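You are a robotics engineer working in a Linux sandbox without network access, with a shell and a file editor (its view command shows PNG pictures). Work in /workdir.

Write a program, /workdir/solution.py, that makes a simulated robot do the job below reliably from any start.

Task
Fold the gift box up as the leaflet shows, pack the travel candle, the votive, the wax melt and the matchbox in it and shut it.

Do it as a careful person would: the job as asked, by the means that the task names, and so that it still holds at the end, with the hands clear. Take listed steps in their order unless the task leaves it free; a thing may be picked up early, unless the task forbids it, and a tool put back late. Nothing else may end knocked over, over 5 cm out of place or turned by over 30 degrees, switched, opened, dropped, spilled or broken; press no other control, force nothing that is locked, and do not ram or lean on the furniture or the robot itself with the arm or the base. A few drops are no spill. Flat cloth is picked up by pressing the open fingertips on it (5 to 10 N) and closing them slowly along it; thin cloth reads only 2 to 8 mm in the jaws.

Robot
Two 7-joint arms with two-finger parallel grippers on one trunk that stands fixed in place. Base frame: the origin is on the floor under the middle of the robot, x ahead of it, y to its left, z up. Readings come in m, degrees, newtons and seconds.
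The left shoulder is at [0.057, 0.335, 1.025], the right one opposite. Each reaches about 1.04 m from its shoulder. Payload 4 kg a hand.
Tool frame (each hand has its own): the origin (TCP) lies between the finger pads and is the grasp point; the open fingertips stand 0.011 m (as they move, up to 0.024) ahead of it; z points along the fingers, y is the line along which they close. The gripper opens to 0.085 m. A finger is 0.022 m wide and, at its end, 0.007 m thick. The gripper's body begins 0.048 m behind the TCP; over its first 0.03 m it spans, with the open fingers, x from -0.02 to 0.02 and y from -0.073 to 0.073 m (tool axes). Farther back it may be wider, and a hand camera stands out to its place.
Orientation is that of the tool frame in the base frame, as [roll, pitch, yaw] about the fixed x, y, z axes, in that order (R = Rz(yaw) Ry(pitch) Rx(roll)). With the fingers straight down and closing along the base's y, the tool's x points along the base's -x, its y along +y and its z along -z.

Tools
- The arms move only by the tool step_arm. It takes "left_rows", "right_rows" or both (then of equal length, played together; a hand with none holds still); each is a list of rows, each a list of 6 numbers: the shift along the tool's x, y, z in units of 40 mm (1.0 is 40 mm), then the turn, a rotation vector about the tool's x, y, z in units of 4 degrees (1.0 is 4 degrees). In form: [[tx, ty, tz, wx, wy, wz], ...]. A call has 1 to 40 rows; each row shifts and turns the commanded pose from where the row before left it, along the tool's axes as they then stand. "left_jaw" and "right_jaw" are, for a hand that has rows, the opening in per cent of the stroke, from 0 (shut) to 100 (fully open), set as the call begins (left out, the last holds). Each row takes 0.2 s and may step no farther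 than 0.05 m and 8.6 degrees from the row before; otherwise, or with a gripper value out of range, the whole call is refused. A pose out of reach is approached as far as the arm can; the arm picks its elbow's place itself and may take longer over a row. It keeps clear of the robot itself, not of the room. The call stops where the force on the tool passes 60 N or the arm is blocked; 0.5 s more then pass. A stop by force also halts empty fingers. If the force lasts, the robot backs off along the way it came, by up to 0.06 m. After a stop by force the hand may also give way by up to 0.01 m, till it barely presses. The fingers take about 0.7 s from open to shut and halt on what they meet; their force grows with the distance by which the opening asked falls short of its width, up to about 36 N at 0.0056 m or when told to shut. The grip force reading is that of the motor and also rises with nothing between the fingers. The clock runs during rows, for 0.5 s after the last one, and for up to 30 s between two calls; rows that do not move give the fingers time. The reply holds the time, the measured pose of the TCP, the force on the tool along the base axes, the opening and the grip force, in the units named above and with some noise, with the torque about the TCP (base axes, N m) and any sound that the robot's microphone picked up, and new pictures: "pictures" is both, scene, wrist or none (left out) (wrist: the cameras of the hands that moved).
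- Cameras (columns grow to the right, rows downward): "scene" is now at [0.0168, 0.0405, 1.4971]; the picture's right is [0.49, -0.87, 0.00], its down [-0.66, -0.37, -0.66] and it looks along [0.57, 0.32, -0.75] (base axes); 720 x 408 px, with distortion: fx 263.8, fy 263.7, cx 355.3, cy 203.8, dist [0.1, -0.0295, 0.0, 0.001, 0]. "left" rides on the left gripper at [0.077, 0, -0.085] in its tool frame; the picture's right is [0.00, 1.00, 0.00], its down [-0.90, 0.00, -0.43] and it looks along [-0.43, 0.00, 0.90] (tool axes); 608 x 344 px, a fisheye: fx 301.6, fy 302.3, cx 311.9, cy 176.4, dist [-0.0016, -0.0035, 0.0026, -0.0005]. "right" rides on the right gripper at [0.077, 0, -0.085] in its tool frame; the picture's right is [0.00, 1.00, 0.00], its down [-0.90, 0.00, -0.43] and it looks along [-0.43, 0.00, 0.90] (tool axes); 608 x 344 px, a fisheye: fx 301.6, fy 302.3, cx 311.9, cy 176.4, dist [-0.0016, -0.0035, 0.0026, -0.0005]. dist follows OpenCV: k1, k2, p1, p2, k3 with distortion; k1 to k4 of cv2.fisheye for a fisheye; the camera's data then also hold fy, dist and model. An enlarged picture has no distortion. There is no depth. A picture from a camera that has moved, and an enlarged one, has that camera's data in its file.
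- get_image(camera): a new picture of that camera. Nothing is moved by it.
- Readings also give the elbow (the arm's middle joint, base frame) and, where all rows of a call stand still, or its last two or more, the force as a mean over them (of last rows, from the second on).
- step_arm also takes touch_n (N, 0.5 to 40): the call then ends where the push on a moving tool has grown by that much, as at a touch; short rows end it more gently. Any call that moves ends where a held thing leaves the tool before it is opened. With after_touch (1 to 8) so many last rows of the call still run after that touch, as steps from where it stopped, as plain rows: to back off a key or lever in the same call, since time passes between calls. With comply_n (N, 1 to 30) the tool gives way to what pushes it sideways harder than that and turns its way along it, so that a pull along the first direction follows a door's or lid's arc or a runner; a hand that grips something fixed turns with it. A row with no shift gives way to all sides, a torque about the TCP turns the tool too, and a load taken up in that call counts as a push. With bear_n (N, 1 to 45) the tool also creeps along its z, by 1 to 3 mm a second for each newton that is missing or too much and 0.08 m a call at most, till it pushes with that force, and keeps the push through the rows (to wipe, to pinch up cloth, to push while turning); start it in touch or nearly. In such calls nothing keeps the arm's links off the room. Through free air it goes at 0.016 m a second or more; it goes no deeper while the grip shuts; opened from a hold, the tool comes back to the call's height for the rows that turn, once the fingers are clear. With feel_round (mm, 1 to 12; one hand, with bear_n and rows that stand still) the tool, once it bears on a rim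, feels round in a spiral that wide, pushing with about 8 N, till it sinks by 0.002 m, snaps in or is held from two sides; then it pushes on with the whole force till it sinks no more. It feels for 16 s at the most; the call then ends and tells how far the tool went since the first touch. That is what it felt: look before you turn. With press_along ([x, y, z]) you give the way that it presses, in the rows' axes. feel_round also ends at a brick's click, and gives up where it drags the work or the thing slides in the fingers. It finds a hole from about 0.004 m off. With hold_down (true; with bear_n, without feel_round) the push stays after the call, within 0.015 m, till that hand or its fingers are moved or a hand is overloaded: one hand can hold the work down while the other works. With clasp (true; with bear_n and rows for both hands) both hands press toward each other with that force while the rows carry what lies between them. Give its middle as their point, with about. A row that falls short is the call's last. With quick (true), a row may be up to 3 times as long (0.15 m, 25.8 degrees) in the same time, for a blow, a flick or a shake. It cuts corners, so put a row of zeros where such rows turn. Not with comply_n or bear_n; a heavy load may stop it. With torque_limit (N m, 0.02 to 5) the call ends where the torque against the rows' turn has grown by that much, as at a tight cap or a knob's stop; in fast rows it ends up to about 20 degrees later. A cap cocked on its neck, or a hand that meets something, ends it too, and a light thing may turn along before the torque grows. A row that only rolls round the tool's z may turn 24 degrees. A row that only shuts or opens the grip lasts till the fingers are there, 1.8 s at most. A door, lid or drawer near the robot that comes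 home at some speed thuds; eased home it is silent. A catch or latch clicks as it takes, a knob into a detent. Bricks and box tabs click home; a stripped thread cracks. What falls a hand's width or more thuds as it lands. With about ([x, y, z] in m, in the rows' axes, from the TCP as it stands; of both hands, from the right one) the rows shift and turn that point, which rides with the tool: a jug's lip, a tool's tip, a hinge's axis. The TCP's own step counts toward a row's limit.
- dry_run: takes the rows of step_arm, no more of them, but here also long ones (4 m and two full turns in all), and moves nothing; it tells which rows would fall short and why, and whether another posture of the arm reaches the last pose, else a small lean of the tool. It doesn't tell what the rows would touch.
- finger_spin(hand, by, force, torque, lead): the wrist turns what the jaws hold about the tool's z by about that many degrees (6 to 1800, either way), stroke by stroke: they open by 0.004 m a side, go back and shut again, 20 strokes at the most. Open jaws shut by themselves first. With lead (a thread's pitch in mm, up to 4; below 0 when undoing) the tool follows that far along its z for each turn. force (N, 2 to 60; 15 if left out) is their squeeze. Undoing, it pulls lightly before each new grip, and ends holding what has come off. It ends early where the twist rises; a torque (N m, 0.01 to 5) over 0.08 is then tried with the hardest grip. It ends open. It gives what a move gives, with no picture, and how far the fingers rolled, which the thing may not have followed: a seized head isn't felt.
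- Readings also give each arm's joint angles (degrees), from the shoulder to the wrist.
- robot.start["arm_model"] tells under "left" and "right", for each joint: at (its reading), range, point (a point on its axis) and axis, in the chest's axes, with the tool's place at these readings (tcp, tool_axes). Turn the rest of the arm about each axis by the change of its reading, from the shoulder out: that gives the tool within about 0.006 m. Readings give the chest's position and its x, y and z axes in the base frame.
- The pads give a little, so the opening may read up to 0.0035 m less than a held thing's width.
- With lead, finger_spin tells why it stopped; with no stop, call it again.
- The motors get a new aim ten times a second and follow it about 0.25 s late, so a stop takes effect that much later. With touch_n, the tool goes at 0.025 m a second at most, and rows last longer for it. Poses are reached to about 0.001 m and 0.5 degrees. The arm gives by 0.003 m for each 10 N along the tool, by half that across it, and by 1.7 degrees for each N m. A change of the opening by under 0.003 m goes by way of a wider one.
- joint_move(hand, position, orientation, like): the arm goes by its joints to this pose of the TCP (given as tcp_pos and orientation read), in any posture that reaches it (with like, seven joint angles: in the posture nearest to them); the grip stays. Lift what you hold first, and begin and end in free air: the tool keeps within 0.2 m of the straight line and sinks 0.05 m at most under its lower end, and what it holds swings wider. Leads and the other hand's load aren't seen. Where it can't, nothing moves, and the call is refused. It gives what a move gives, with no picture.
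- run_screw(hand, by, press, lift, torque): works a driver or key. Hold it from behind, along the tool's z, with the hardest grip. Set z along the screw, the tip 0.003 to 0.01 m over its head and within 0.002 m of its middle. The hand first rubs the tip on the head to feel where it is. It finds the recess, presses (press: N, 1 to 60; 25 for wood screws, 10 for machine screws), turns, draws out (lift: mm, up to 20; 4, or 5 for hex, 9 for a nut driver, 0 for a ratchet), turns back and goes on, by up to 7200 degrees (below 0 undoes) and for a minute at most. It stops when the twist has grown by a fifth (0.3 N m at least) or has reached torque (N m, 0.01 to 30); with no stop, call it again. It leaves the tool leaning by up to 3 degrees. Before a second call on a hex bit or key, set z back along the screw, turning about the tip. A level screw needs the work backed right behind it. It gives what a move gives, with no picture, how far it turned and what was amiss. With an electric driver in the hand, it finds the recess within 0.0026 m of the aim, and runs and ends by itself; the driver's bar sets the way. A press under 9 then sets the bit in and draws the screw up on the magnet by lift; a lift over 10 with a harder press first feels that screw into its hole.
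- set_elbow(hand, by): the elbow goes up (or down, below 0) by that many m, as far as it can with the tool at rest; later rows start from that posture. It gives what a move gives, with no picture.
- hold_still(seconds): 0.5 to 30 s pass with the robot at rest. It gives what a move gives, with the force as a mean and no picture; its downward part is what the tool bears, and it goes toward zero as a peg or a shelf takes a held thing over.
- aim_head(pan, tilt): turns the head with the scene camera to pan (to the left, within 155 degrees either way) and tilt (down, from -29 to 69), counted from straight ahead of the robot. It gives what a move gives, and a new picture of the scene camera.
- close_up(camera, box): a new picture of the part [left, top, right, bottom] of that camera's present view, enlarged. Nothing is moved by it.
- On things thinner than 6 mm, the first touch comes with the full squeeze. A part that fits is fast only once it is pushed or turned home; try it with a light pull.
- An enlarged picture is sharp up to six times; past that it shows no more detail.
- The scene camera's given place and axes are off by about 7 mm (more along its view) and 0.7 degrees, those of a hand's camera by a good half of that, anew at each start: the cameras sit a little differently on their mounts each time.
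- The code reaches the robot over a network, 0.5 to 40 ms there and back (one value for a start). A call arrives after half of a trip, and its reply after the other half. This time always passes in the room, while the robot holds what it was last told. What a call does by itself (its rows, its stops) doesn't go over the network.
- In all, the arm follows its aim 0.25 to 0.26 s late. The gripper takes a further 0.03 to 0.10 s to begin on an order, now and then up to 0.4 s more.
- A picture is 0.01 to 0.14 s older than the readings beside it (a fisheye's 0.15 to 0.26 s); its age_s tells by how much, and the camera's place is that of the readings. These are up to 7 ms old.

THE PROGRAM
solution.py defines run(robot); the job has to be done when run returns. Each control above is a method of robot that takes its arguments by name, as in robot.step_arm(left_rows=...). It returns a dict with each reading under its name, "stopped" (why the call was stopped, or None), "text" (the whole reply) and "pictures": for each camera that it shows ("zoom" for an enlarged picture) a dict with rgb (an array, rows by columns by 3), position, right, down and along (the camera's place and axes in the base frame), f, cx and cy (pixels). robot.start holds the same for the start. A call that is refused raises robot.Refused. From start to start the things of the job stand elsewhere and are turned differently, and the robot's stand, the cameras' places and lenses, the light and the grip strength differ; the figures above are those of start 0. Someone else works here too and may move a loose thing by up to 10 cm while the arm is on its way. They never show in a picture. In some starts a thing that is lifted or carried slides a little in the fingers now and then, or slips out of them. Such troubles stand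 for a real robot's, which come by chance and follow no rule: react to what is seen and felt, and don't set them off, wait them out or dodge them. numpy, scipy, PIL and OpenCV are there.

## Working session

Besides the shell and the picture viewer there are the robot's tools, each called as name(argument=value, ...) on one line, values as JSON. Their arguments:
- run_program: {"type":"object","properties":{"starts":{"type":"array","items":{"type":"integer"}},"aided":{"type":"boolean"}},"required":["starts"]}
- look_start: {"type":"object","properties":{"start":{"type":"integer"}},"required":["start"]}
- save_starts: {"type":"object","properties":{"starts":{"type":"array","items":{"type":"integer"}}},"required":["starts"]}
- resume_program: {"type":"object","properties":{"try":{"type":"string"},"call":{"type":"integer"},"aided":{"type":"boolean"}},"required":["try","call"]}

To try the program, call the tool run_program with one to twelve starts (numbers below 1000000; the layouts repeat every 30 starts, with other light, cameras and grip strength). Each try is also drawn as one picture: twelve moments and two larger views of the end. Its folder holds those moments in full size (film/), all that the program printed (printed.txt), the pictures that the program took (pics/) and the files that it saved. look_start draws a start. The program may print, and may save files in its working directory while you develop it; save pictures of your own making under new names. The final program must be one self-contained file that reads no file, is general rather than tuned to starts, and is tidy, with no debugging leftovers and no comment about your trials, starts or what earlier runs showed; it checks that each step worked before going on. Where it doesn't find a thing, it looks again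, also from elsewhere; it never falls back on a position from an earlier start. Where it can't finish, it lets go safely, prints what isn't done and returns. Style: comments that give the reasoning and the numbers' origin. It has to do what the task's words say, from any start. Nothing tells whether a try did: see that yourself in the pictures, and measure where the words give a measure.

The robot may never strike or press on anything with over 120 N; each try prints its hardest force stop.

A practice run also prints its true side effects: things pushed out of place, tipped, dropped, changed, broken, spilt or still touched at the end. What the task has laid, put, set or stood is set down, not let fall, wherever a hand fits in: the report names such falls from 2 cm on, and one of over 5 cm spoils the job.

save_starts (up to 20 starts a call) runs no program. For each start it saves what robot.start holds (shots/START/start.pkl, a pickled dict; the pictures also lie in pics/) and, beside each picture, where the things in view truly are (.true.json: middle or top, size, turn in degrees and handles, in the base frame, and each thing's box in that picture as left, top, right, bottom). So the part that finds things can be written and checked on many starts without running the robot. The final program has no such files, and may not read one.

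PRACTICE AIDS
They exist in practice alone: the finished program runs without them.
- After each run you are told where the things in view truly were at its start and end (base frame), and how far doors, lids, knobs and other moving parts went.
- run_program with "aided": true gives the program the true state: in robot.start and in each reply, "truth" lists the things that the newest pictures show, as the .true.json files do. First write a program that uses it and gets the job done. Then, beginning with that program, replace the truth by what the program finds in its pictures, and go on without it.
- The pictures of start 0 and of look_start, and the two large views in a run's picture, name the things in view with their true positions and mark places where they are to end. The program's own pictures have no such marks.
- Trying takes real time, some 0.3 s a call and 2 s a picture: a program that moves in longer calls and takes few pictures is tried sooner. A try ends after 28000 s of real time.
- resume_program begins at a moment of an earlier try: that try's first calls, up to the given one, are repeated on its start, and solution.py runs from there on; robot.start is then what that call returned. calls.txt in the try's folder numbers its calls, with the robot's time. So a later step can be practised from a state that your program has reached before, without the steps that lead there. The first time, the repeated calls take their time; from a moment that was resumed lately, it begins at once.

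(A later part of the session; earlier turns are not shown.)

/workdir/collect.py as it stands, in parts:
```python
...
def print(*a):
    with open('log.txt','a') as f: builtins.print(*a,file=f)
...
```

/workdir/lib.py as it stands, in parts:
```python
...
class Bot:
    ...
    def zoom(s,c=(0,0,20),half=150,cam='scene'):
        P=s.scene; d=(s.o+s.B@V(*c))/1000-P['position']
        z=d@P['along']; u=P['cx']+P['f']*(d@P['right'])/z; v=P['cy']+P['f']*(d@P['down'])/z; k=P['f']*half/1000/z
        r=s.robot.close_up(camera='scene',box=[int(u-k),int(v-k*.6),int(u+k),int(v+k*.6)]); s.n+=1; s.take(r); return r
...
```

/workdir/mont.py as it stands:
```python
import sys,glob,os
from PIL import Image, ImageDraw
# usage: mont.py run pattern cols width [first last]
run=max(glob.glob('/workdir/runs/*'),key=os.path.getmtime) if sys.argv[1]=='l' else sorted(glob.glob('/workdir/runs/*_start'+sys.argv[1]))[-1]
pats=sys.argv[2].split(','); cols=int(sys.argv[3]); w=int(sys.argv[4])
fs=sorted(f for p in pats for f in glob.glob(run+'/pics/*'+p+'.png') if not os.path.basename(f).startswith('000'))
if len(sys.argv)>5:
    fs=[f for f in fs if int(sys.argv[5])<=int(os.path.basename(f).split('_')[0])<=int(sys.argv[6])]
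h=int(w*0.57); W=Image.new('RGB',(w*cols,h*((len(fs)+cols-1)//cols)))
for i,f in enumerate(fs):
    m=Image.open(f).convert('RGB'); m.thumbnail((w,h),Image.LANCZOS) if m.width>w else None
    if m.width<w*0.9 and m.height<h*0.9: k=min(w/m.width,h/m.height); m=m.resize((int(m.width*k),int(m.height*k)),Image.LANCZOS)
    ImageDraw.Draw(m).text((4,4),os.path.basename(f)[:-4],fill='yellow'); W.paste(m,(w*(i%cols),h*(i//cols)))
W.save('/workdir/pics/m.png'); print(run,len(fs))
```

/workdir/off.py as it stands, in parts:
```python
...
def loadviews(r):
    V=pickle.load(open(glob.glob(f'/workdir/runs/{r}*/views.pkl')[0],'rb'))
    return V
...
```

```bash
cd /workdir; python3 - <<'E'
import json,glob
for f in sorted(glob.glob('runs/054_start61/pics/*zoom.png'))[-3:]: print(f)
E
python3 - <<'E'
import glob,os
fs=sorted(glob.glob('/workdir/runs/054_start60/pics/*zoom.png'))
print([os.path.basename(f)[:3] for f in fs][-40:])
E
```

```text
runs/054_start61/pics/385_zoom.png
runs/054_start61/pics/388_zoom.png
runs/054_start61/pics/393_zoom.png
['343', '345', '348', '350', '352', '355', '357', '359', '361', '363', '366', '372', '378', '381', '383', '385', '387', '389', '391', '393', '395', '401', '406', '411', '413', '415', '418', '423', '429', '434', '436', '438', '441', '446', '452', '457', '459', '461', '463', '469']
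```

```bash
cd /workdir; python3 mont.py 60 zoom 3 520 381 411; ls runs | sed 's/_start.*//' | uniq | tr '\n' ' '; for r in runs/01[0-9]* runs/02[0-9]*; do echo $r $(wc -l < $r/printed.txt) $(tail -n 1 $r/printed.txt | cut -c1-160); done
```

```text
/workdir/runs/054_start60 11
003 004 005 006 007 008 009 010 011 012 013 014 015 016 017 018 019 020 021 022 023 024 025 026 027 028 029 030 031 032 033 034 035 036 037 038 039 040 041 042 043 044 045 046 047 048 049 050 051 052 053 054 runs/010_start1 0
runs/011_start1 0
runs/011_start28 0
runs/012_start28 0
runs/013_start1 0
runs/013_start28 0
runs/014_start1 0
runs/015_start1 0
runs/016_start1 0
runs/017_start1 0
runs/018_start1 0
runs/019_start1 0
runs/020_start1 0
runs/021_start1 0
runs/022_start1 0
runs/023_start1 0
runs/024_start1 0
runs/025_start1 0
runs/026_start1 0
runs/027_start1 0
runs/028_start1 0
runs/029_start1 0
```

View /workdir/pics/m.png

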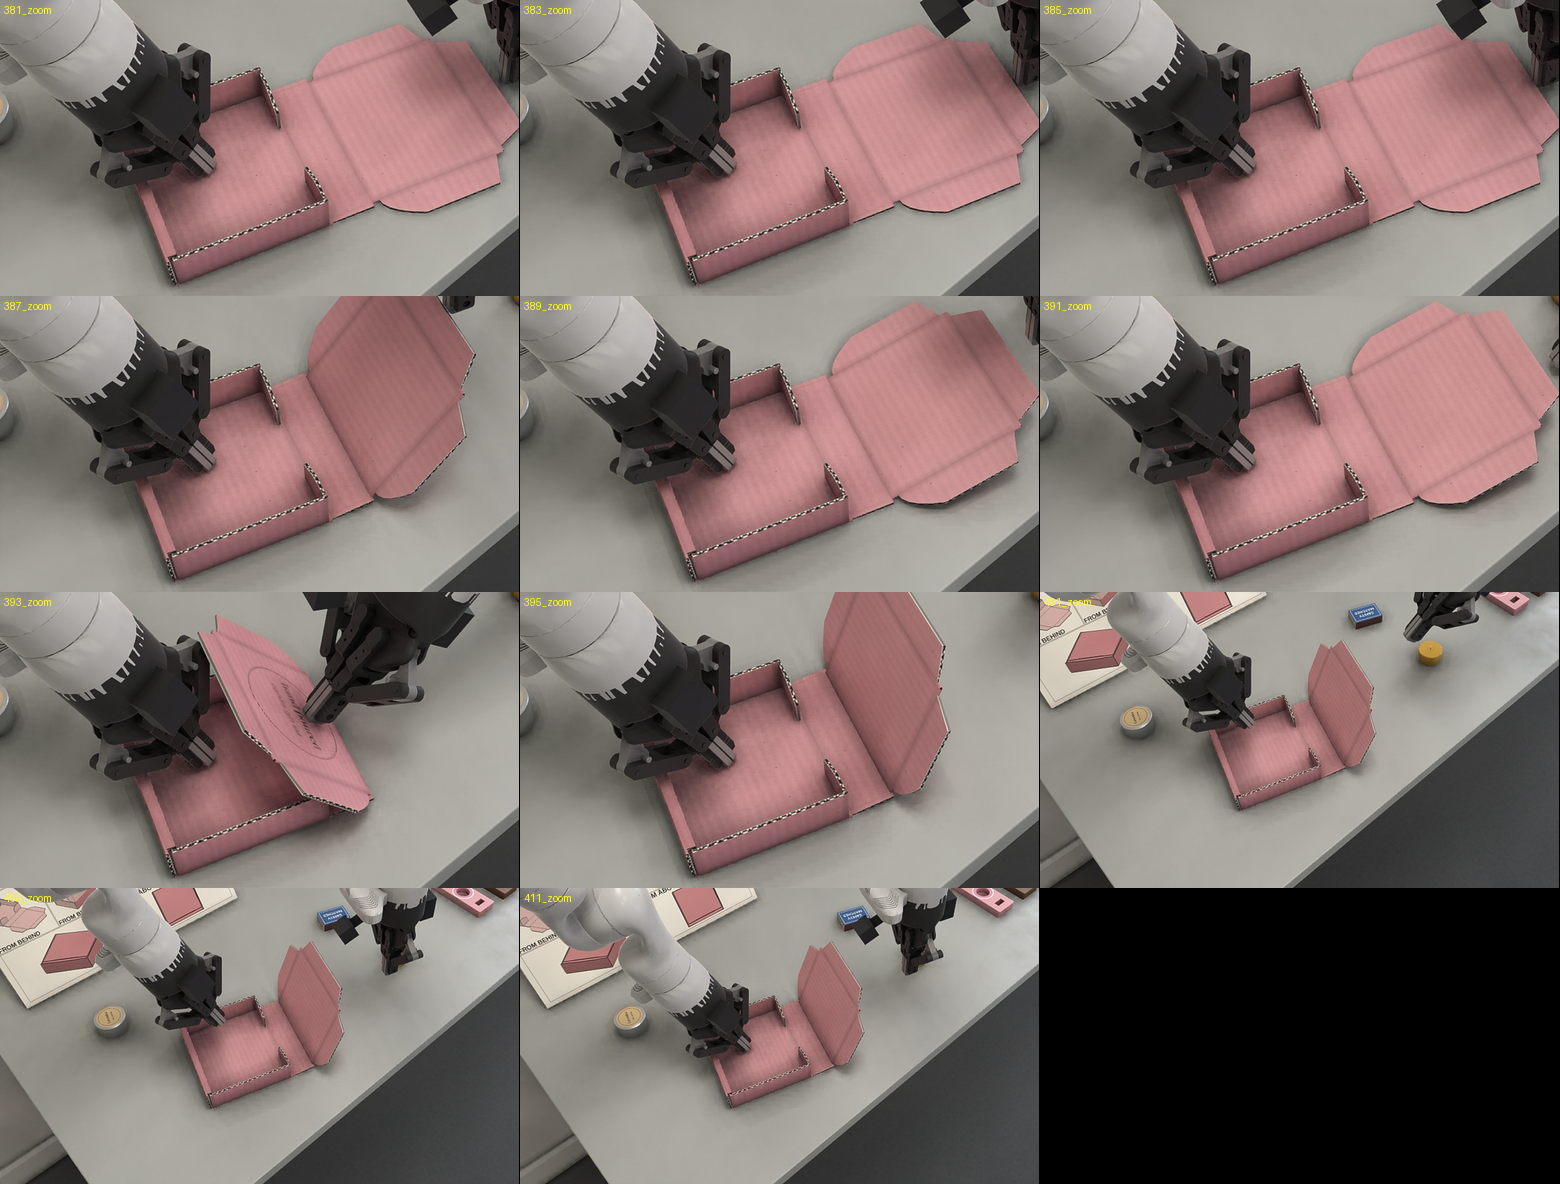

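```bash
cd /workdir; ls runs/030_* runs/025_*; for d in runs/0[0-4]*; do f=$d/log.txt; [ -f $f ] || continue; n=$(grep -c "BW=" $f); [ "$n" != 0 ] && echo $d $n $(grep -o "BW=[0-9]*" $f | cut -d= -f2 | sort -n | tail -1); done
```

```text
runs/025_start1:
calls.txt
film
film.png
log.txt
pics
printed.txt
solution.py

runs/030_start1:
calls.txt
film
film.png
log.txt
pics
printed.txt
solution.py
runs/007_start1 8 0
runs/008_start1 12 0
runs/009_start1 19 0
runs/010_start1 10 0
runs/011_start1 12 0
runs/011_start28 12 0
runs/012_start28 15 0
runs/013_start1 12 0
runs/013_start28 12 0
runs/014_start1 10 0
runs/015_start1 12 0
runs/016_start1 11 0
runs/017_start1 11 0
runs/018_start1 10 0
runs/019_start1 9 0
runs/020_start1 11 0
runs/021_start1 11 0
runs/022_start1 12 1
runs/023_start1 6 0
runs/024_start1 15 0
runs/025_start1 13 0
runs/026_start1 12 0
runs/027_start1 9 0
runs/028_start1 2
runs/031_start1 2
runs/032_start1 4
runs/034_start1 4 10
runs/035_start1 3 14
runs/036_start1 14 0
runs/037_start1 14 79
runs/038_start1 7 13
```

```bash
cd /workdir; for r in 034 035 037 038; do echo == $r; cut -c1-230 runs/${r}_start1/log.txt | tail -n 22; done; diff runs/036_start1/solution.py runs/037_start1/solution.py | head -80
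```

```text
== 034
  via right [ 24.4  71.6   0.   22.7   0.   85.7 149.6]
  via left [ 18.6  52.2   0.   74.7 -35.4  52.3 -80.7]
  STOP stopped in row 5 (left hand): the force on the tool changed by as much []
  STOP stopped in row 5 (right hand): the force on the tool changed by as muc []
[10] push L [-21.3 137.8   6.9] [-0.6 -5.  29.3] R [  3.5 251.4   1.4] [-0.5 13.   0. ]
[11] up L [-21.5 137.    7. ] [-1.2 -6.6 28.5] R [  3.  236.5  24.7] [4.  8.4 6.5]
   resync right [ -1.  -11.4  -2.3]
[13] caught BW=-0 LBE=85 LLW=82 LS=89 L=0 LF=28 RBE=81 RLW=79 RS=89 | box [-4.6 -4.5  2. ] yaw -98.0 tilt 0
[14] second L [-21.6 137.1   7. ] [-1.1 -7.6 29.1] R [ -0.3 237.7  18.8] [-1.3  5.3  1.5]
[15] over L [-21.6 137.1   7. ] [-1.  -6.7 28.4] R [ -1.1 212.1   5.8] [0.8 0.2 6.4]
   resync right [-1.5  0.2  1.9]
   resync left [ -2.8  -4.4 -18.6]
[18] flap L [-24.8 135.4  58.4] [ 0.4 -0.8 -0.4] R [  1.5 239.5  59.5] [-0.1 -0.5  1.2]
[19]  BW=-0 LBE=85 LLW=82 LS=89 L=0 LF=84 RBE=81 RLW=79 RS=89 | box [-6.4 -5.7  2. ] yaw -98.0 tilt 0
  via left [ 25.7  33.9   0.  117.3 -69.3  25.   25.7]
  STOP stopped in row 5 (left hand): the force on the tool changed by as much []
  STOP stopped in row 8 (right hand): the force on the tool changed by as muc []
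[25] touch L [-10.9 -10.2   2.9] [-0.4 -2.2 28.5] R [  1.5 229.8   3.9] [0.3 2.2 0.3]
[26] 45 L [-10.8 -10.3   2.9] [-1.1 -1.2 29. ] R [  2.3 182.4 101.8] [-0.   0.9  1. ]
[27]  BW=10 FW=89 IW=92 LBE=85 LS=89 L=41 LF=90 RBE=81 RS=89 WT=87 | box [0. 0. 1.] yaw -98.0 tilt 0
[28] 90 L [-10.8 -10.3   2.9] [ 1.3 -2.4 29. ] R [  1.1  70.1 140. ] [-0.4  0.2  0.2]
[29]  BW=0 FW=89 IW=92 LBE=85 LS=89 L=20 RBE=81 RLW=79 RS=89 WT=87 | box [0. 0. 1.] yaw -98.0 tilt 0
== 035
   resync left [ -2.6  -0.2 -13. ]
  via left [  34.4   32.7    0.   142.6 -159.3   35.6   87.4]
  via right [ 25.3  64.    0.   32.5   0.   83.5 146.7]
  STOP stopped in row 8 (left hand): the force on the tool changed by as much []
[8] 72 L [-20.  -57.   39.9] [-0.9 -2.5 24.4] R [ -1.4 139.5  96.8] [0.5 1.1 0.2]
[9]  BW=14 FW=91 IW=92 LLW=82 LS=89 L=59 LF=84 RLW=79 RS=89 WT=87 | box [-0.9 -1.1  4. ] yaw -99.0 tilt 2
[10] 122 L [-20.  -62.   39.6] [-0.4 -9.  25.6] R [ -1.3  53.8 128.4] [ 2.3 23.8 26.2]
[11]  FW=91 IW=90 LLW=81 LS=89 L=95 LF=84 RFE=90 RLW=77 RS=89 WT=89 | box [-0.6 -3.1 11. ] yaw -99.0 tilt 8
  STOP stopped in row 3 (right hand): the arm was blocked; the commanded pose []
[12] (88, 45) L [-20.9 -65.   39.6] [ -1.7 -12.1  26.9] R [  7.1  53.6 123.2] [-1.   4.3  0. ]
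[13]  FW=91 IW=90 LLW=81 LS=89 L=95 LF=84 RFE=90 RLW=76 RS=89 WT=89 | box [  3.7 -11.6   6. ] yaw -104.0 tilt 4
  STOP stopped in row 8 (right hand): the arm was blocked; the commanded pose []
[14] (90, 55) L [-21.6 -63.6  39.5] [ -2.4 -10.5  23.5] R [ 12.   56.6 113.9] [1.3 4.5 0.2]
[15]  FW=91 IW=90 LBE=104 LLW=81 LS=89 L=95 LF=84 RLW=75 RS=89 WT=89 | box [  5.3 -16.4   2. ] yaw -107.0 tilt 0
  STOP stopped in row 9 (right hand): the arm was blocked; the commanded pose []
[16] (90, 65) L [-22.  -66.6  38.7] [ 0.4 -0.  -0.4] R [ 12.5  57.1 101.9] [ 0.8  1.1 -0.1]
[17]  BW=3 IW=90 LBE=87 LLW=81 LS=89 L=53 LF=84 RBE=81 RLW=75 RS=89 | box [ -19.2 -165.3    1. ] yaw -109.0 tilt 0
[18] (90, 72) L [-22.4 -66.7  39.4] [ 0.   0.  -0.7] R [ 0.7 -6.6 63.6] [ 0.4 -0.1  0.3]
[19]  BW=2 IW=90 LBE=85 LLW=81 LS=89 L=53 LF=84 RBE=81 RLW=75 RS=89 | box [ -20.5 -184.7    2. ] yaw -108.0 tilt 0
== 037
0.0028
[23] (25, 40) L [14.5  7.6  3. ] [-1.5 -1.2 28. ] R [ -0.1 143.9 129.2] [ 0.6 -3.9 -5.9]
[24]  BW=29 FW=89 IW=92 LBE=85 LS=89 L=37 LF=23 RBE=81 RS=89 WT=87 | box [0. 0. 1.] yaw -96.0 tilt 0
[25] (45, 30) L [14.6  7.6  3. ] [-1.  -1.  28.3] R [ -0.  118.4 145.5] [ 0.1 -2.9 -9.8]
[26]  BW=49 FW=89 IW=92 LBE=85 LS=89 L=26 LF=14 RBE=85 RS=89 WT=87 | box [1.  0.1 1. ] yaw -96.0 tilt 0
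[27] (70, 25) L [15.6  6.8  4.7] [ 0.3 -7.  27.7] R [  2.2  72.8 159.6] [  1.4   8.7 -13.2]
[28]  BW=68 FW=89 IW=92 LBE=87 LS=89 L=22 LF=0 RBE=87 RS=89 WT=87 | box [2.  0.2 3. ] yaw -97.0 tilt 2
[29] (92, 15) L [11.2  6.1  5.4] [ -7.9 -12.7  24.1] R [  5.1  38.6 157.5] [  4.9  11.8 -13. ]
[30]  BW=79 FW=89 IW=92 LBE=88 LS=89 L=25 LF=-14 RBE=88 RS=89 WT=87 | box [-2.3  2.8  4. ] yaw -109.0 tilt 2
  STOP stopped in row 5 (left hand): the force on the tool passed its limit a []
[31] (70, 10) L [11.7  9.9  7.6] [-0.1 -4.4  5.8] R [  4.1  68.4 161.5] [-0.9  3.5 -2.9]
[32]  BW=65 FW=89 IW=92 LBE=87 LS=89 L=30 LF=-6 RBE=87 RS=89 WT=87 | box [0.4 6.1 5. ] yaw -99.0 tilt 3
[33] (45, 10) L [10.5 10.5  4.5] [-0.5 -0.6  3.3] R [ -0.2 152.2 128.1] [-1.1 -0.8  0.6]
[34]  BW=27 FW=89 IW=92 LBE=85 LS=89 L=37 LF=24 RBE=81 RS=89 WT=87 | box [0.5 5.1 2. ] yaw -96.0 tilt 0
[35] (20, 10) L [10.8 10.3  4.5] [ 0.1 -0.7  4.3] R [ -1.2 196.6  79.7] [-0.8  2.8  3. ]
[36]  BW=0 FW=89 IW=92 LBE=85 LS=89 L=39 LF=50 RBE=81 RS=89 WT=87 | box [0.5 5.1 2. ] yaw -95.0 tilt 0
[37] (0, 0) L [10.7 10.1  4.4] [ 0.5 -1.6  4.5] R [ -0.8 212.4   6.9] [-0.8  1.7  1.4]
[38]  BW=0 FW=89 IW=92 LBE=85 LS=89 L=0 LF=89 RBE=81 RS=89 WT=87 | box [ 2.5 -4.8  2. ] yaw -95.0 tilt 0
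[39] let L [ 8.6 29.2 53.3] [-0.2 -0.6  0.3] R [ -1.2 211.6   6.4] [-0.1 -0.4  1.1]
[40]  BW=7 FW=89 IW=92 LBE=85 LS=89 L=5 LF=89 RBE=81 RS=89 WT=87 | box [ 3.4 -3.7 18. ] yaw -95.0 tilt 12
[41] let L [-23.5  47.6 123.2] [-0.3 -0.1  0.2] R [ -1.1 211.7   6.4] [0.1 0.  1.1]
[42]  BW=7 FW=89 IW=92 LBE=85 LLW=-3 LS=89 L=5 LF=89 RLW=0 WT=87 | box [ 3.4 -3.7 18. ] yaw -95.0 tilt 12
== 038
   resync right [-0.8 -1.  -1.6]
[29] caught BW=13 LBE=84 LLW=-5 LS=89 L=11 LF=90 RBE=80 RLW=1 RS=89 | box [-21.4 -58.2  16. ] yaw 178.0 tilt 13
[30] second L [-77.8 262.6   2. ] [ 0.1 -0.6  0. ] R [ 83.5 161.5  15.5] [0.3 1.  1. ]
[31] over L [-77.7 262.6   2. ] [ 0.2 -0.4  0.9] R [ 61.4 161.4  -0.2] [-0.2  0.6  1.3]
   resync right [1.1 1.1 1.1]
   resync left [ -1.5  -2.3 -18.7]
[34] wing L [-78.4 263.4  61.5] [-0.9  0.8 -0.3] R [123.7 159.4  80.1] [ 0.7  0.2 -0.7]
[35]  BW=13 LBE=84 LLW=-5 LS=89 L=10 LF=90 RBE=80 RLW=1 RS=89 | box [-21.6 -61.4  16. ] yaw 179.0 tilt 13
  via right [ 63.3  41.    0.   98.2  45.   36.7 -10.1]
  via left [ 25.1  46.8   0.   73.7   0.   59.5 -24.1]
  STOP stopped in row 5 (right hand): the force on the tool changed by as muc []
  STOP stopped in row 6 (left hand): the force on the tool changed by as much []
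[45] push L [-101.7  158.5    1.2] [-14.7   0.7   0.1] R [ 27.5 156.    2.9] [ 2.1  2.1 28.3]
[46] up L [-88.4 158.9  23.8] [-8.7 -0.9  5.7] R [ 27.5 156.    2.9] [ 2.5  0.9 28.4]
   resync left [10.  -0.1 -0.9]
[48] caught BW=13 IW=92 LBE=84 LLW=22 LS=89 L=9 LF=90 RBE=80 RLW=1 RS=89 | box [ 3.   0.1 31. ] yaw 179.0 tilt 22
[49] second L [-89.3 159.2  17.5] [-6.5 -1.6  4. ] R [ 27.5 156.    2.9] [ 3.8  0.6 28. ]
[50] over L [-61.9 160.8   3.7] [-0.2 -1.7  8. ] R [ 27.5 156.    2.9] [ 3.3  0.9 28.5]
   resync left [-1.6 -0.1  0.8]
   resync right [  4.6   3.  -18. ]
[53] wing L [-124.4  159.7   78.8] [-0.1 -0.2 -0.4] R [ 30.6 160.2  44.7] [-0.1  0.6 -0.5]
[54]  BW=13 LBE=84 LLW=89 LS=89 L=10 LF=90 RBE=80 RLW=1 RS=89 WT=87 | box [ 2.1 -4.  16. ] yaw 179.0 tilt 13
264c264
<     catch(b,h,V(0,99.1,0),V(0,1,0),144.4,R,F=4,top=30)
---
>     catch(b,h,V(0,99.1,0),V(0,1,0),144.4,R,F=4,top=55)
266c266
<     go(b,h,[X(240,70),X(254,45)],step=15); resync(b,h); see(b,'caught',(0,150,40),200)
---
>     go(b,h,[X(205,105),X(232,80),X(250,60)],step=15); resync(b,h); see(b,'caught',(0,150,40),200)
270c270
<     go(b,h,[G(248,60),G(248,18)],step=20); see(b,'behind',(0,150,40),200)
---
>     go(b,h,[G(245,60),G(245,26)],step=20); see(b,'behind',(0,150,40),200)
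273c273
<     go(b,h,[A(3,14),A(6,22),A(10,32),A(10,44),A(10,55)],step=12); see(b,'65',(0,150,60),220)
---
>     go(b,h,[A(4,20),A(10,32),A(10,44),A(10,55)],step=12); see(b,'65',(0,150,60),220)
```

```bash
cd /workdir; for s in 61 62 66; do ./L $s 6 | sed '/STEP 7/q' | grep "lift_edge:1024\|work:\|press_home\|travel" | sed -n '1p;8,18p' | sed 's/ R\[[^]]*\]F\[[^]]*\]//;s/base=0 //' | cut -c1-170; done
```

```text
[198 315s] lift_edge:1024 L[2.1 -150.2 -0.3]F[-1 -8 4] w0,0 front=0 top=-0 inner=-0 LS=79 RS=78 LFE=93 RFE=90 box [-1.2 3.3] 0.0
[214 327s] work:1220 L[0.7 -86.8 56.6]F[2 -3 2] w0,0 front=50 top=55 inner=11 LS=79 RS=78 LFE=93 RFE=90 box [-0.9 4.2] 0.0
[216 328s] work:1220 L[0.2 -72.1 58.3]F[-1 -2 3] w0,0 front=65 top=53 inner=11 LS=79 RS=78 LFE=93 RFE=90 box [-0.9 4.2] 0.0
[218 329s] work:1220 L[0.5 -59.2 54.4]F[-0 -2 3] w0,0 front=76 top=58 inner=12 LS=79 RS=78 LFE=93 RFE=90 box [-0.9 4.2] 0.0
[220 330s] work:1220 L[0.3 -52.6 49.5]F[0 -2 4] w0,0 front=81 top=65 inner=12 LS=79 RS=78 LFE=93 RFE=90 box [-0.9 4.2] 0.0
[222 330s] work:1220 L[0.6 -50.3 45.8]F[-0 -1 8] w0,0 front=83 top=63 inner=21 LS=79 RS=78 LFE=93 RFE=92 box [-0.9 4.2] 0.0
[224 331s] work:1220 L[0.4 -49.5 41.4]F[-0 1 7] w0,0 front=83 top=62 inner=34 LS=79 RS=78 LFE=93 RFE=91 box [-0.9 4.2] 0.0
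[226 334s] work:1221 L[-23.9 -48.9 40.7]F[4 1 7] w0,0 front=89 top=63 inner=28 LS=80 RS=80 LFE=103 RFE=100 box [-1.9 4.5] 0.0
[228 337s] work:1222 L[-25.2 -51.8 20.3]F[3 3 9] w34,0 front=88 top=54 inner=89 LS=83 RS=83 LFE=90 RFE=90 box [-1.9 4.5] 0.0
[230 339s] work:1223 L[-25.7 -59 19.6]F[4 3 15] w14,0 front=89 top=56 inner=107 LS=84 RS=84 LFE=89 RFE=89 box [-1.9 4.5] 0.0
[232 340s] press_home:1231 L[-25.8 -60.2 17.9]F[3 2 12] w11,0 front=90 top=61 inner=112 LS=86 RS=86 LFE=90 RFE=90 box [-1.9 4.5] 0.0
[234 341s] press_home:1231 L[-26.3 -60.8 14.2]F[0 1 4] w9,0 front=90 top=63 inner=116 LS=87 RS=87 LFE=90 RFE=90 box [-2.4 2.6] 0.0
[204 313s] lift_edge:1024 L[1.6 -149.9 -0.3]F[0 -7 4] w0,0 front=0 top=-0 inner=-0 LS=78 RS=75 LFE=82 RFE=91 box [0.7 4.1] -0.5
[220 325s] work:1220 L[0.8 -90.1 55.4]F[2 -2 3] w0,0 front=45 top=58 inner=10 LS=78 RS=75 LFE=82 RFE=91 box [0.1 5.4] -0.5
[222 326s] work:1220 L[0.5 -75.3 57.4]F[-1 -2 2] w0,0 front=60 top=58 inner=10 LS=78 RS=75 LFE=82 RFE=91 box [0.1 5.4] -0.5
[224 327s] work:1220 L[0.5 -61.6 54]F[0 -2 3] w0,0 front=72 top=64 inner=10 LS=77 RS=75 LFE=84 RFE=91 box [0.1 5.4] -0.5
[226 328s] work:1220 L[0.4 -55.9 49.2]F[1 -0 5] w0,0 front=76 top=72 inner=10 LS=77 RS=75 LFE=89 RFE=92 box [0.1 5.4] -0.5
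[228 329s] work:1220 L[0.3 -52.2 46.7]F[2 1 8] w0,0 front=80 top=69 inner=15 LS=77 RS=76 LFE=94 RFE=98 box [0.1 5.4] -0.5
[230 329s] work:1220 L[0 -50.4 43.8]F[4 2 12] w0,0 front=82 top=64 inner=26 LS=78 RS=77 LFE=97 RFE=101 box [0.1 5.4] -0.5
[232 333s] work:1221 L[-26.3 -49.5 41.1]F[4 1 10] w0,0 front=86 top=64 inner=28 LS=79 RS=79 LFE=102 RFE=107 box [0.1 5.4] -0.5
[234 336s] work:1222 L[-28.3 -49.2 32.3]F[8 4 30] w34,0 front=93 top=51 inner=50 LS=82 RS=82 LFE=111 RFE=114 box [0.1 5.4] -0.5
[237 338s] work:1223 L[-27.8 -61 13.4]F[-1 6 4] w10,0 front=90 top=69 inner=111 LS=87 RS=87 LFE=90 RFE=90 box [-0.2 4.5] -0.5
[238 338s] work:1223 L[-27.8 -61 13.4]F[-1 6 4] w10,0 front=90 top=69 inner=111 LS=87 RS=87 LFE=90 RFE=90 box [-0.2 4.5] -0.5
[240 339s] press_home:1231 L[-28.6 -61 13.3]F[0 1 5] w9,0 front=90 top=69 inner=111 LS=87 RS=87 LFE=90 RFE=90 box [-0.2 1.3] 0.5
[208 348s] lift_edge:1024 L[1.6 -150 -0.3]F[-0 -7 4] w0,0 front=0 top=-0 inner=-0 LS=77 RS=72 LFE=92 RFE=91 box [-1.1 0.9] -0.2
[224 360s] work:1220 L[1.8 -84.5 57.3]F[1 -3 2] w0,0 front=53 top=56 inner=8 LS=77 RS=72 LFE=92 RFE=91 box [-1.8 2.1] -0.2
[226 361s] work:1220 L[1.5 -69.7 57.1]F[-0 -1 2] w0,0 front=66 top=59 inner=8 LS=77 RS=72 LFE=92 RFE=91 box [-1.8 2.1] -0.2
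[228 362s] work:1220 L[1.9 -56.5 54.6]F[0 -2 3] w0,0 front=81 top=57 inner=8 LS=77 RS=72 LFE=92 RFE=91 box [-1.8 2.1] -0.2
[230 363s] work:1220 L[1.9 -49.6 49.6]F[0 -1 5] w0,0 front=87 top=60 inner=11 LS=77 RS=73 LFE=96 RFE=103 box [-1.8 2.1] -0.2
[232 364s] work:1220 L[2 -45.8 46.1]F[2 1 9] w0,0 front=91 top=58 inner=18 LS=78 RS=75 LFE=102 RFE=110 box [-1.8 2.1] -0.2
[234 364s] work:1220 L[2.1 -44.8 43.2]F[3 4 11] w0,0 front=92 top=55 inner=28 LS=78 RS=76 LFE=103 RFE=111 box [-1.8 2.1] -0.2
[236 368s] work:1221 L[-23.9 -45.7 41.4]F[3 -1 9] w0,0 front=93 top=56 inner=29 LS=79 RS=78 LFE=105 RFE=115 box [-1.8 2.1] -0.2
[238 371s] work:1222 L[-26 -47.5 32.3]F[6 2 29] w36,0 front=94 top=42 inner=57 LS=78 RS=78 LFE=109 RFE=111 box [-1.8 2.1] -0.2
[240 372s] work:1223 L[-26.1 -52.3 26.8]F[4 6 25] w37,0 front=86 top=20 inner=102 LS=78 RS=78 LFE=88 RFE=88 box [-1.8 2.1] -0.2
[242 374s] press_home:1231 L[-26.4 -52.7 23.5]F[2 4 19] w33,0 front=89 top=31 inner=108 LS=80 RS=80 LFE=89 RFE=89 box [-2.4 0.2] -0.2
[244 376s] press_home:1231 L[-26.4 -52.9 23.4]F[2 3 18] w31,0 front=89 top=38 inner=108 LS=82 RS=82 LFE=89 RFE=89 box [-2.6 -0.8] -0.2
```

```bash
cd /workdir; cat > /tmp/t.py <<'E'
exec(open('/workdir/off.py').read())
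V=loadviews('054_start62')
for d in V:
    if 150<d['n']<190:
        b=d['bulk']; n=len(b)//2; A,B=b[:n],b[n:]
        g=cdist(A[:,:3],B[:,:3])-A[:,3:]-B[:,3]; i,j=np.unravel_index(g.argmin(),g.shape)
        print(d['n'],d['cam'],g.min().round(),i,j,A[i],B[j],'elbows',A[-4,:3],B[-4,:3])
E
python3 /tmp/t.py; sed -n 153,165p runs/054_start62/calls.txt; python3 mont.py 62 zoom,left,right 3 520 170 200
```

```text
153 right 71.0 15 6 [525.1 197.  866.1  28. ] [426.  132.7 891.6  22. ] elbows [ 397.5  312.4 1275.1] [ 278.8 -118.4 1315.9]
162 left 18.0 15 8 [525.3 196.5 988.4  28. ] [461.6 181.6 971.3  22. ] elbows [ 346.5  313.4 1335.5] [ 283.8  -97.  1293.1]
163 right 18.0 15 8 [525.3 196.5 988.4  28. ] [461.6 181.6 971.3  22. ] elbows [ 346.5  313.4 1335.5] [ 283.8  -97.  1293.1]
164 scene 18.0 15 8 [525.3 196.5 988.4  28. ] [461.6 181.6 971.3  22. ] elbows [ 346.5  313.4 1335.5] [ 283.8  -97.  1293.1]
167 left 85.0 15 8 [527.9 201.4 921.4  28. ] [421.2 119.8 915.3  22. ] elbows [ 386.5  333.1 1288.3] [ 249.  -108.4 1329.4]
168 right 85.0 15 8 [527.9 201.4 921.4  28. ] [421.2 119.8 915.3  22. ] elbows [ 386.5  333.1 1288.3] [ 249.  -108.4 1329.4]
169 scene 85.0 15 8 [527.9 201.4 921.4  28. ] [421.2 119.8 915.3  22. ] elbows [ 386.5  333.1 1288.3] [ 249.  -108.4 1329.4]
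173 right 89.0 15 6 [525.8 202.8 861.2  28. ] [419.9 119.3 893.4  22. ] elbows [ 414.3  340.4 1257.5] [ 247.8 -109.4 1330.2]
184 left 71.0 4 6 [534.5 160.2 864.2  18. ] [455.3  87.6 891.1  22. ] elbows [ 386.1  334.5 1292.5] [ 268.3 -128.9 1327.4]
185 right 71.0 4 6 [534.5 160.2 864.2  18. ] [455.3  87.6 891.1  22. ] elbows [ 386.1  334.5 1292.5] [ 268.3 -128.9 1327.4]
186 scene 71.0 4 6 [534.5 160.2 864.2  18. ] [455.3  87.6 891.1  22. ] elbows [ 386.1  334.5 1292.5] [ 268.3 -128.9 1327.4]
153 255.5 s get_image
154 257.2 s step_arm
155 259.7 s step_arm
156 261.4 s step_arm
157 263.1 s step_arm
158 264.6 s step_arm
159 265.4 s step_arm
160 267.3 s step_arm
161 269.2 s step_arm
162 269.2 s get_image
163 269.3 s get_image
164 269.4 s close_up
165 271.7 s step_arm
/workdir/runs/054_start62 13
```

View /workdir/pics/m.png

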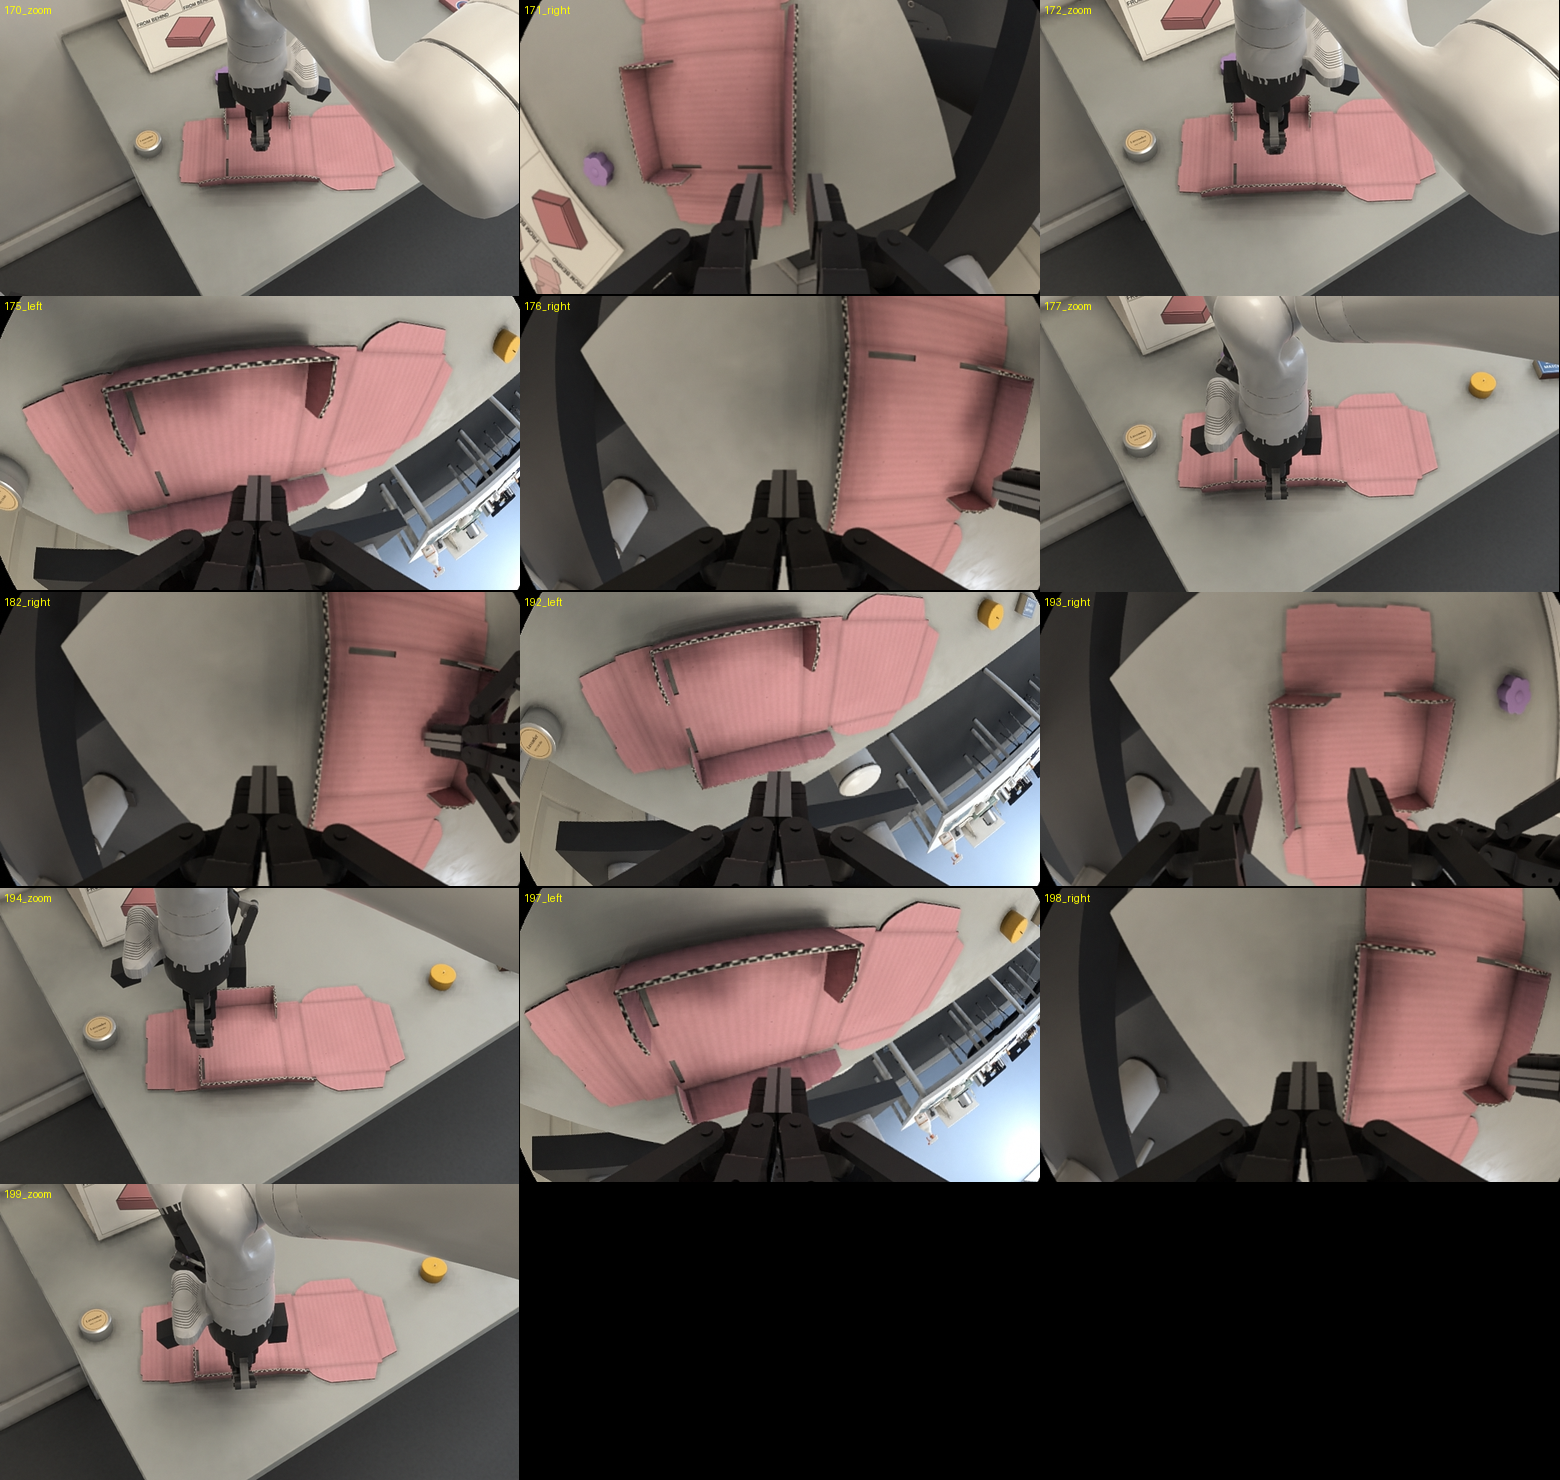

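```bash
cd /workdir; ls runs/003*/pics runs/004*/pics runs/005*/pics | grep -v json | tr '\n' ' '; python3 - <<'E'
from PIL import Image
import glob
fs=[f for r in ('003','004') for f in sorted(glob.glob(f'/workdir/runs/{r}*/pics/*zoom.png'))][:12]
print(fs)
W=Image.new('RGB',(1600,230*((len(fs)+3)//4)))
for i,f in enumerate(fs):
    m=Image.open(f); m.thumbnail((400,230)); W.paste(m,(400*(i%4),230*(i//4)))
W.save('/workdir/pics/m.png')
E
```

```text
runs/003_start3/pics: 000_left.png 000_right.png 000_scene.png 001_zoom.png 002_zoom.png 003_zoom.png 004_zoom.png  runs/004_start3/pics: 000_left.png 000_right.png 000_scene.png 002_scene.png 003_zoom.png 004_zoom.png 005_zoom.png 006_zoom.png 007_zoom.png 008_left.png 008_scene.png 009_left.png 009_scene.png 010_left.png 010_scene.png  runs/005_start1/pics: 000_left.png 000_right.png 000_scene.png 015_zoom.png 017_zoom.png 019_zoom.png 021_zoom.png 024_zoom.png 026_zoom.png ['/workdir/runs/003_start3/pics/001_zoom.png', '/workdir/runs/003_start3/pics/002_zoom.png', '/workdir/runs/003_start3/pics/003_zoom.png', '/workdir/runs/003_start3/pics/004_zoom.png', '/workdir/runs/004_start3/pics/003_zoom.png', '/workdir/runs/004_start3/pics/004_zoom.png', '/workdir/runs/004_start3/pics/005_zoom.png', '/workdir/runs/004_start3/pics/006_zoom.png', '/workdir/runs/004_start3/pics/007_zoom.png']
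```

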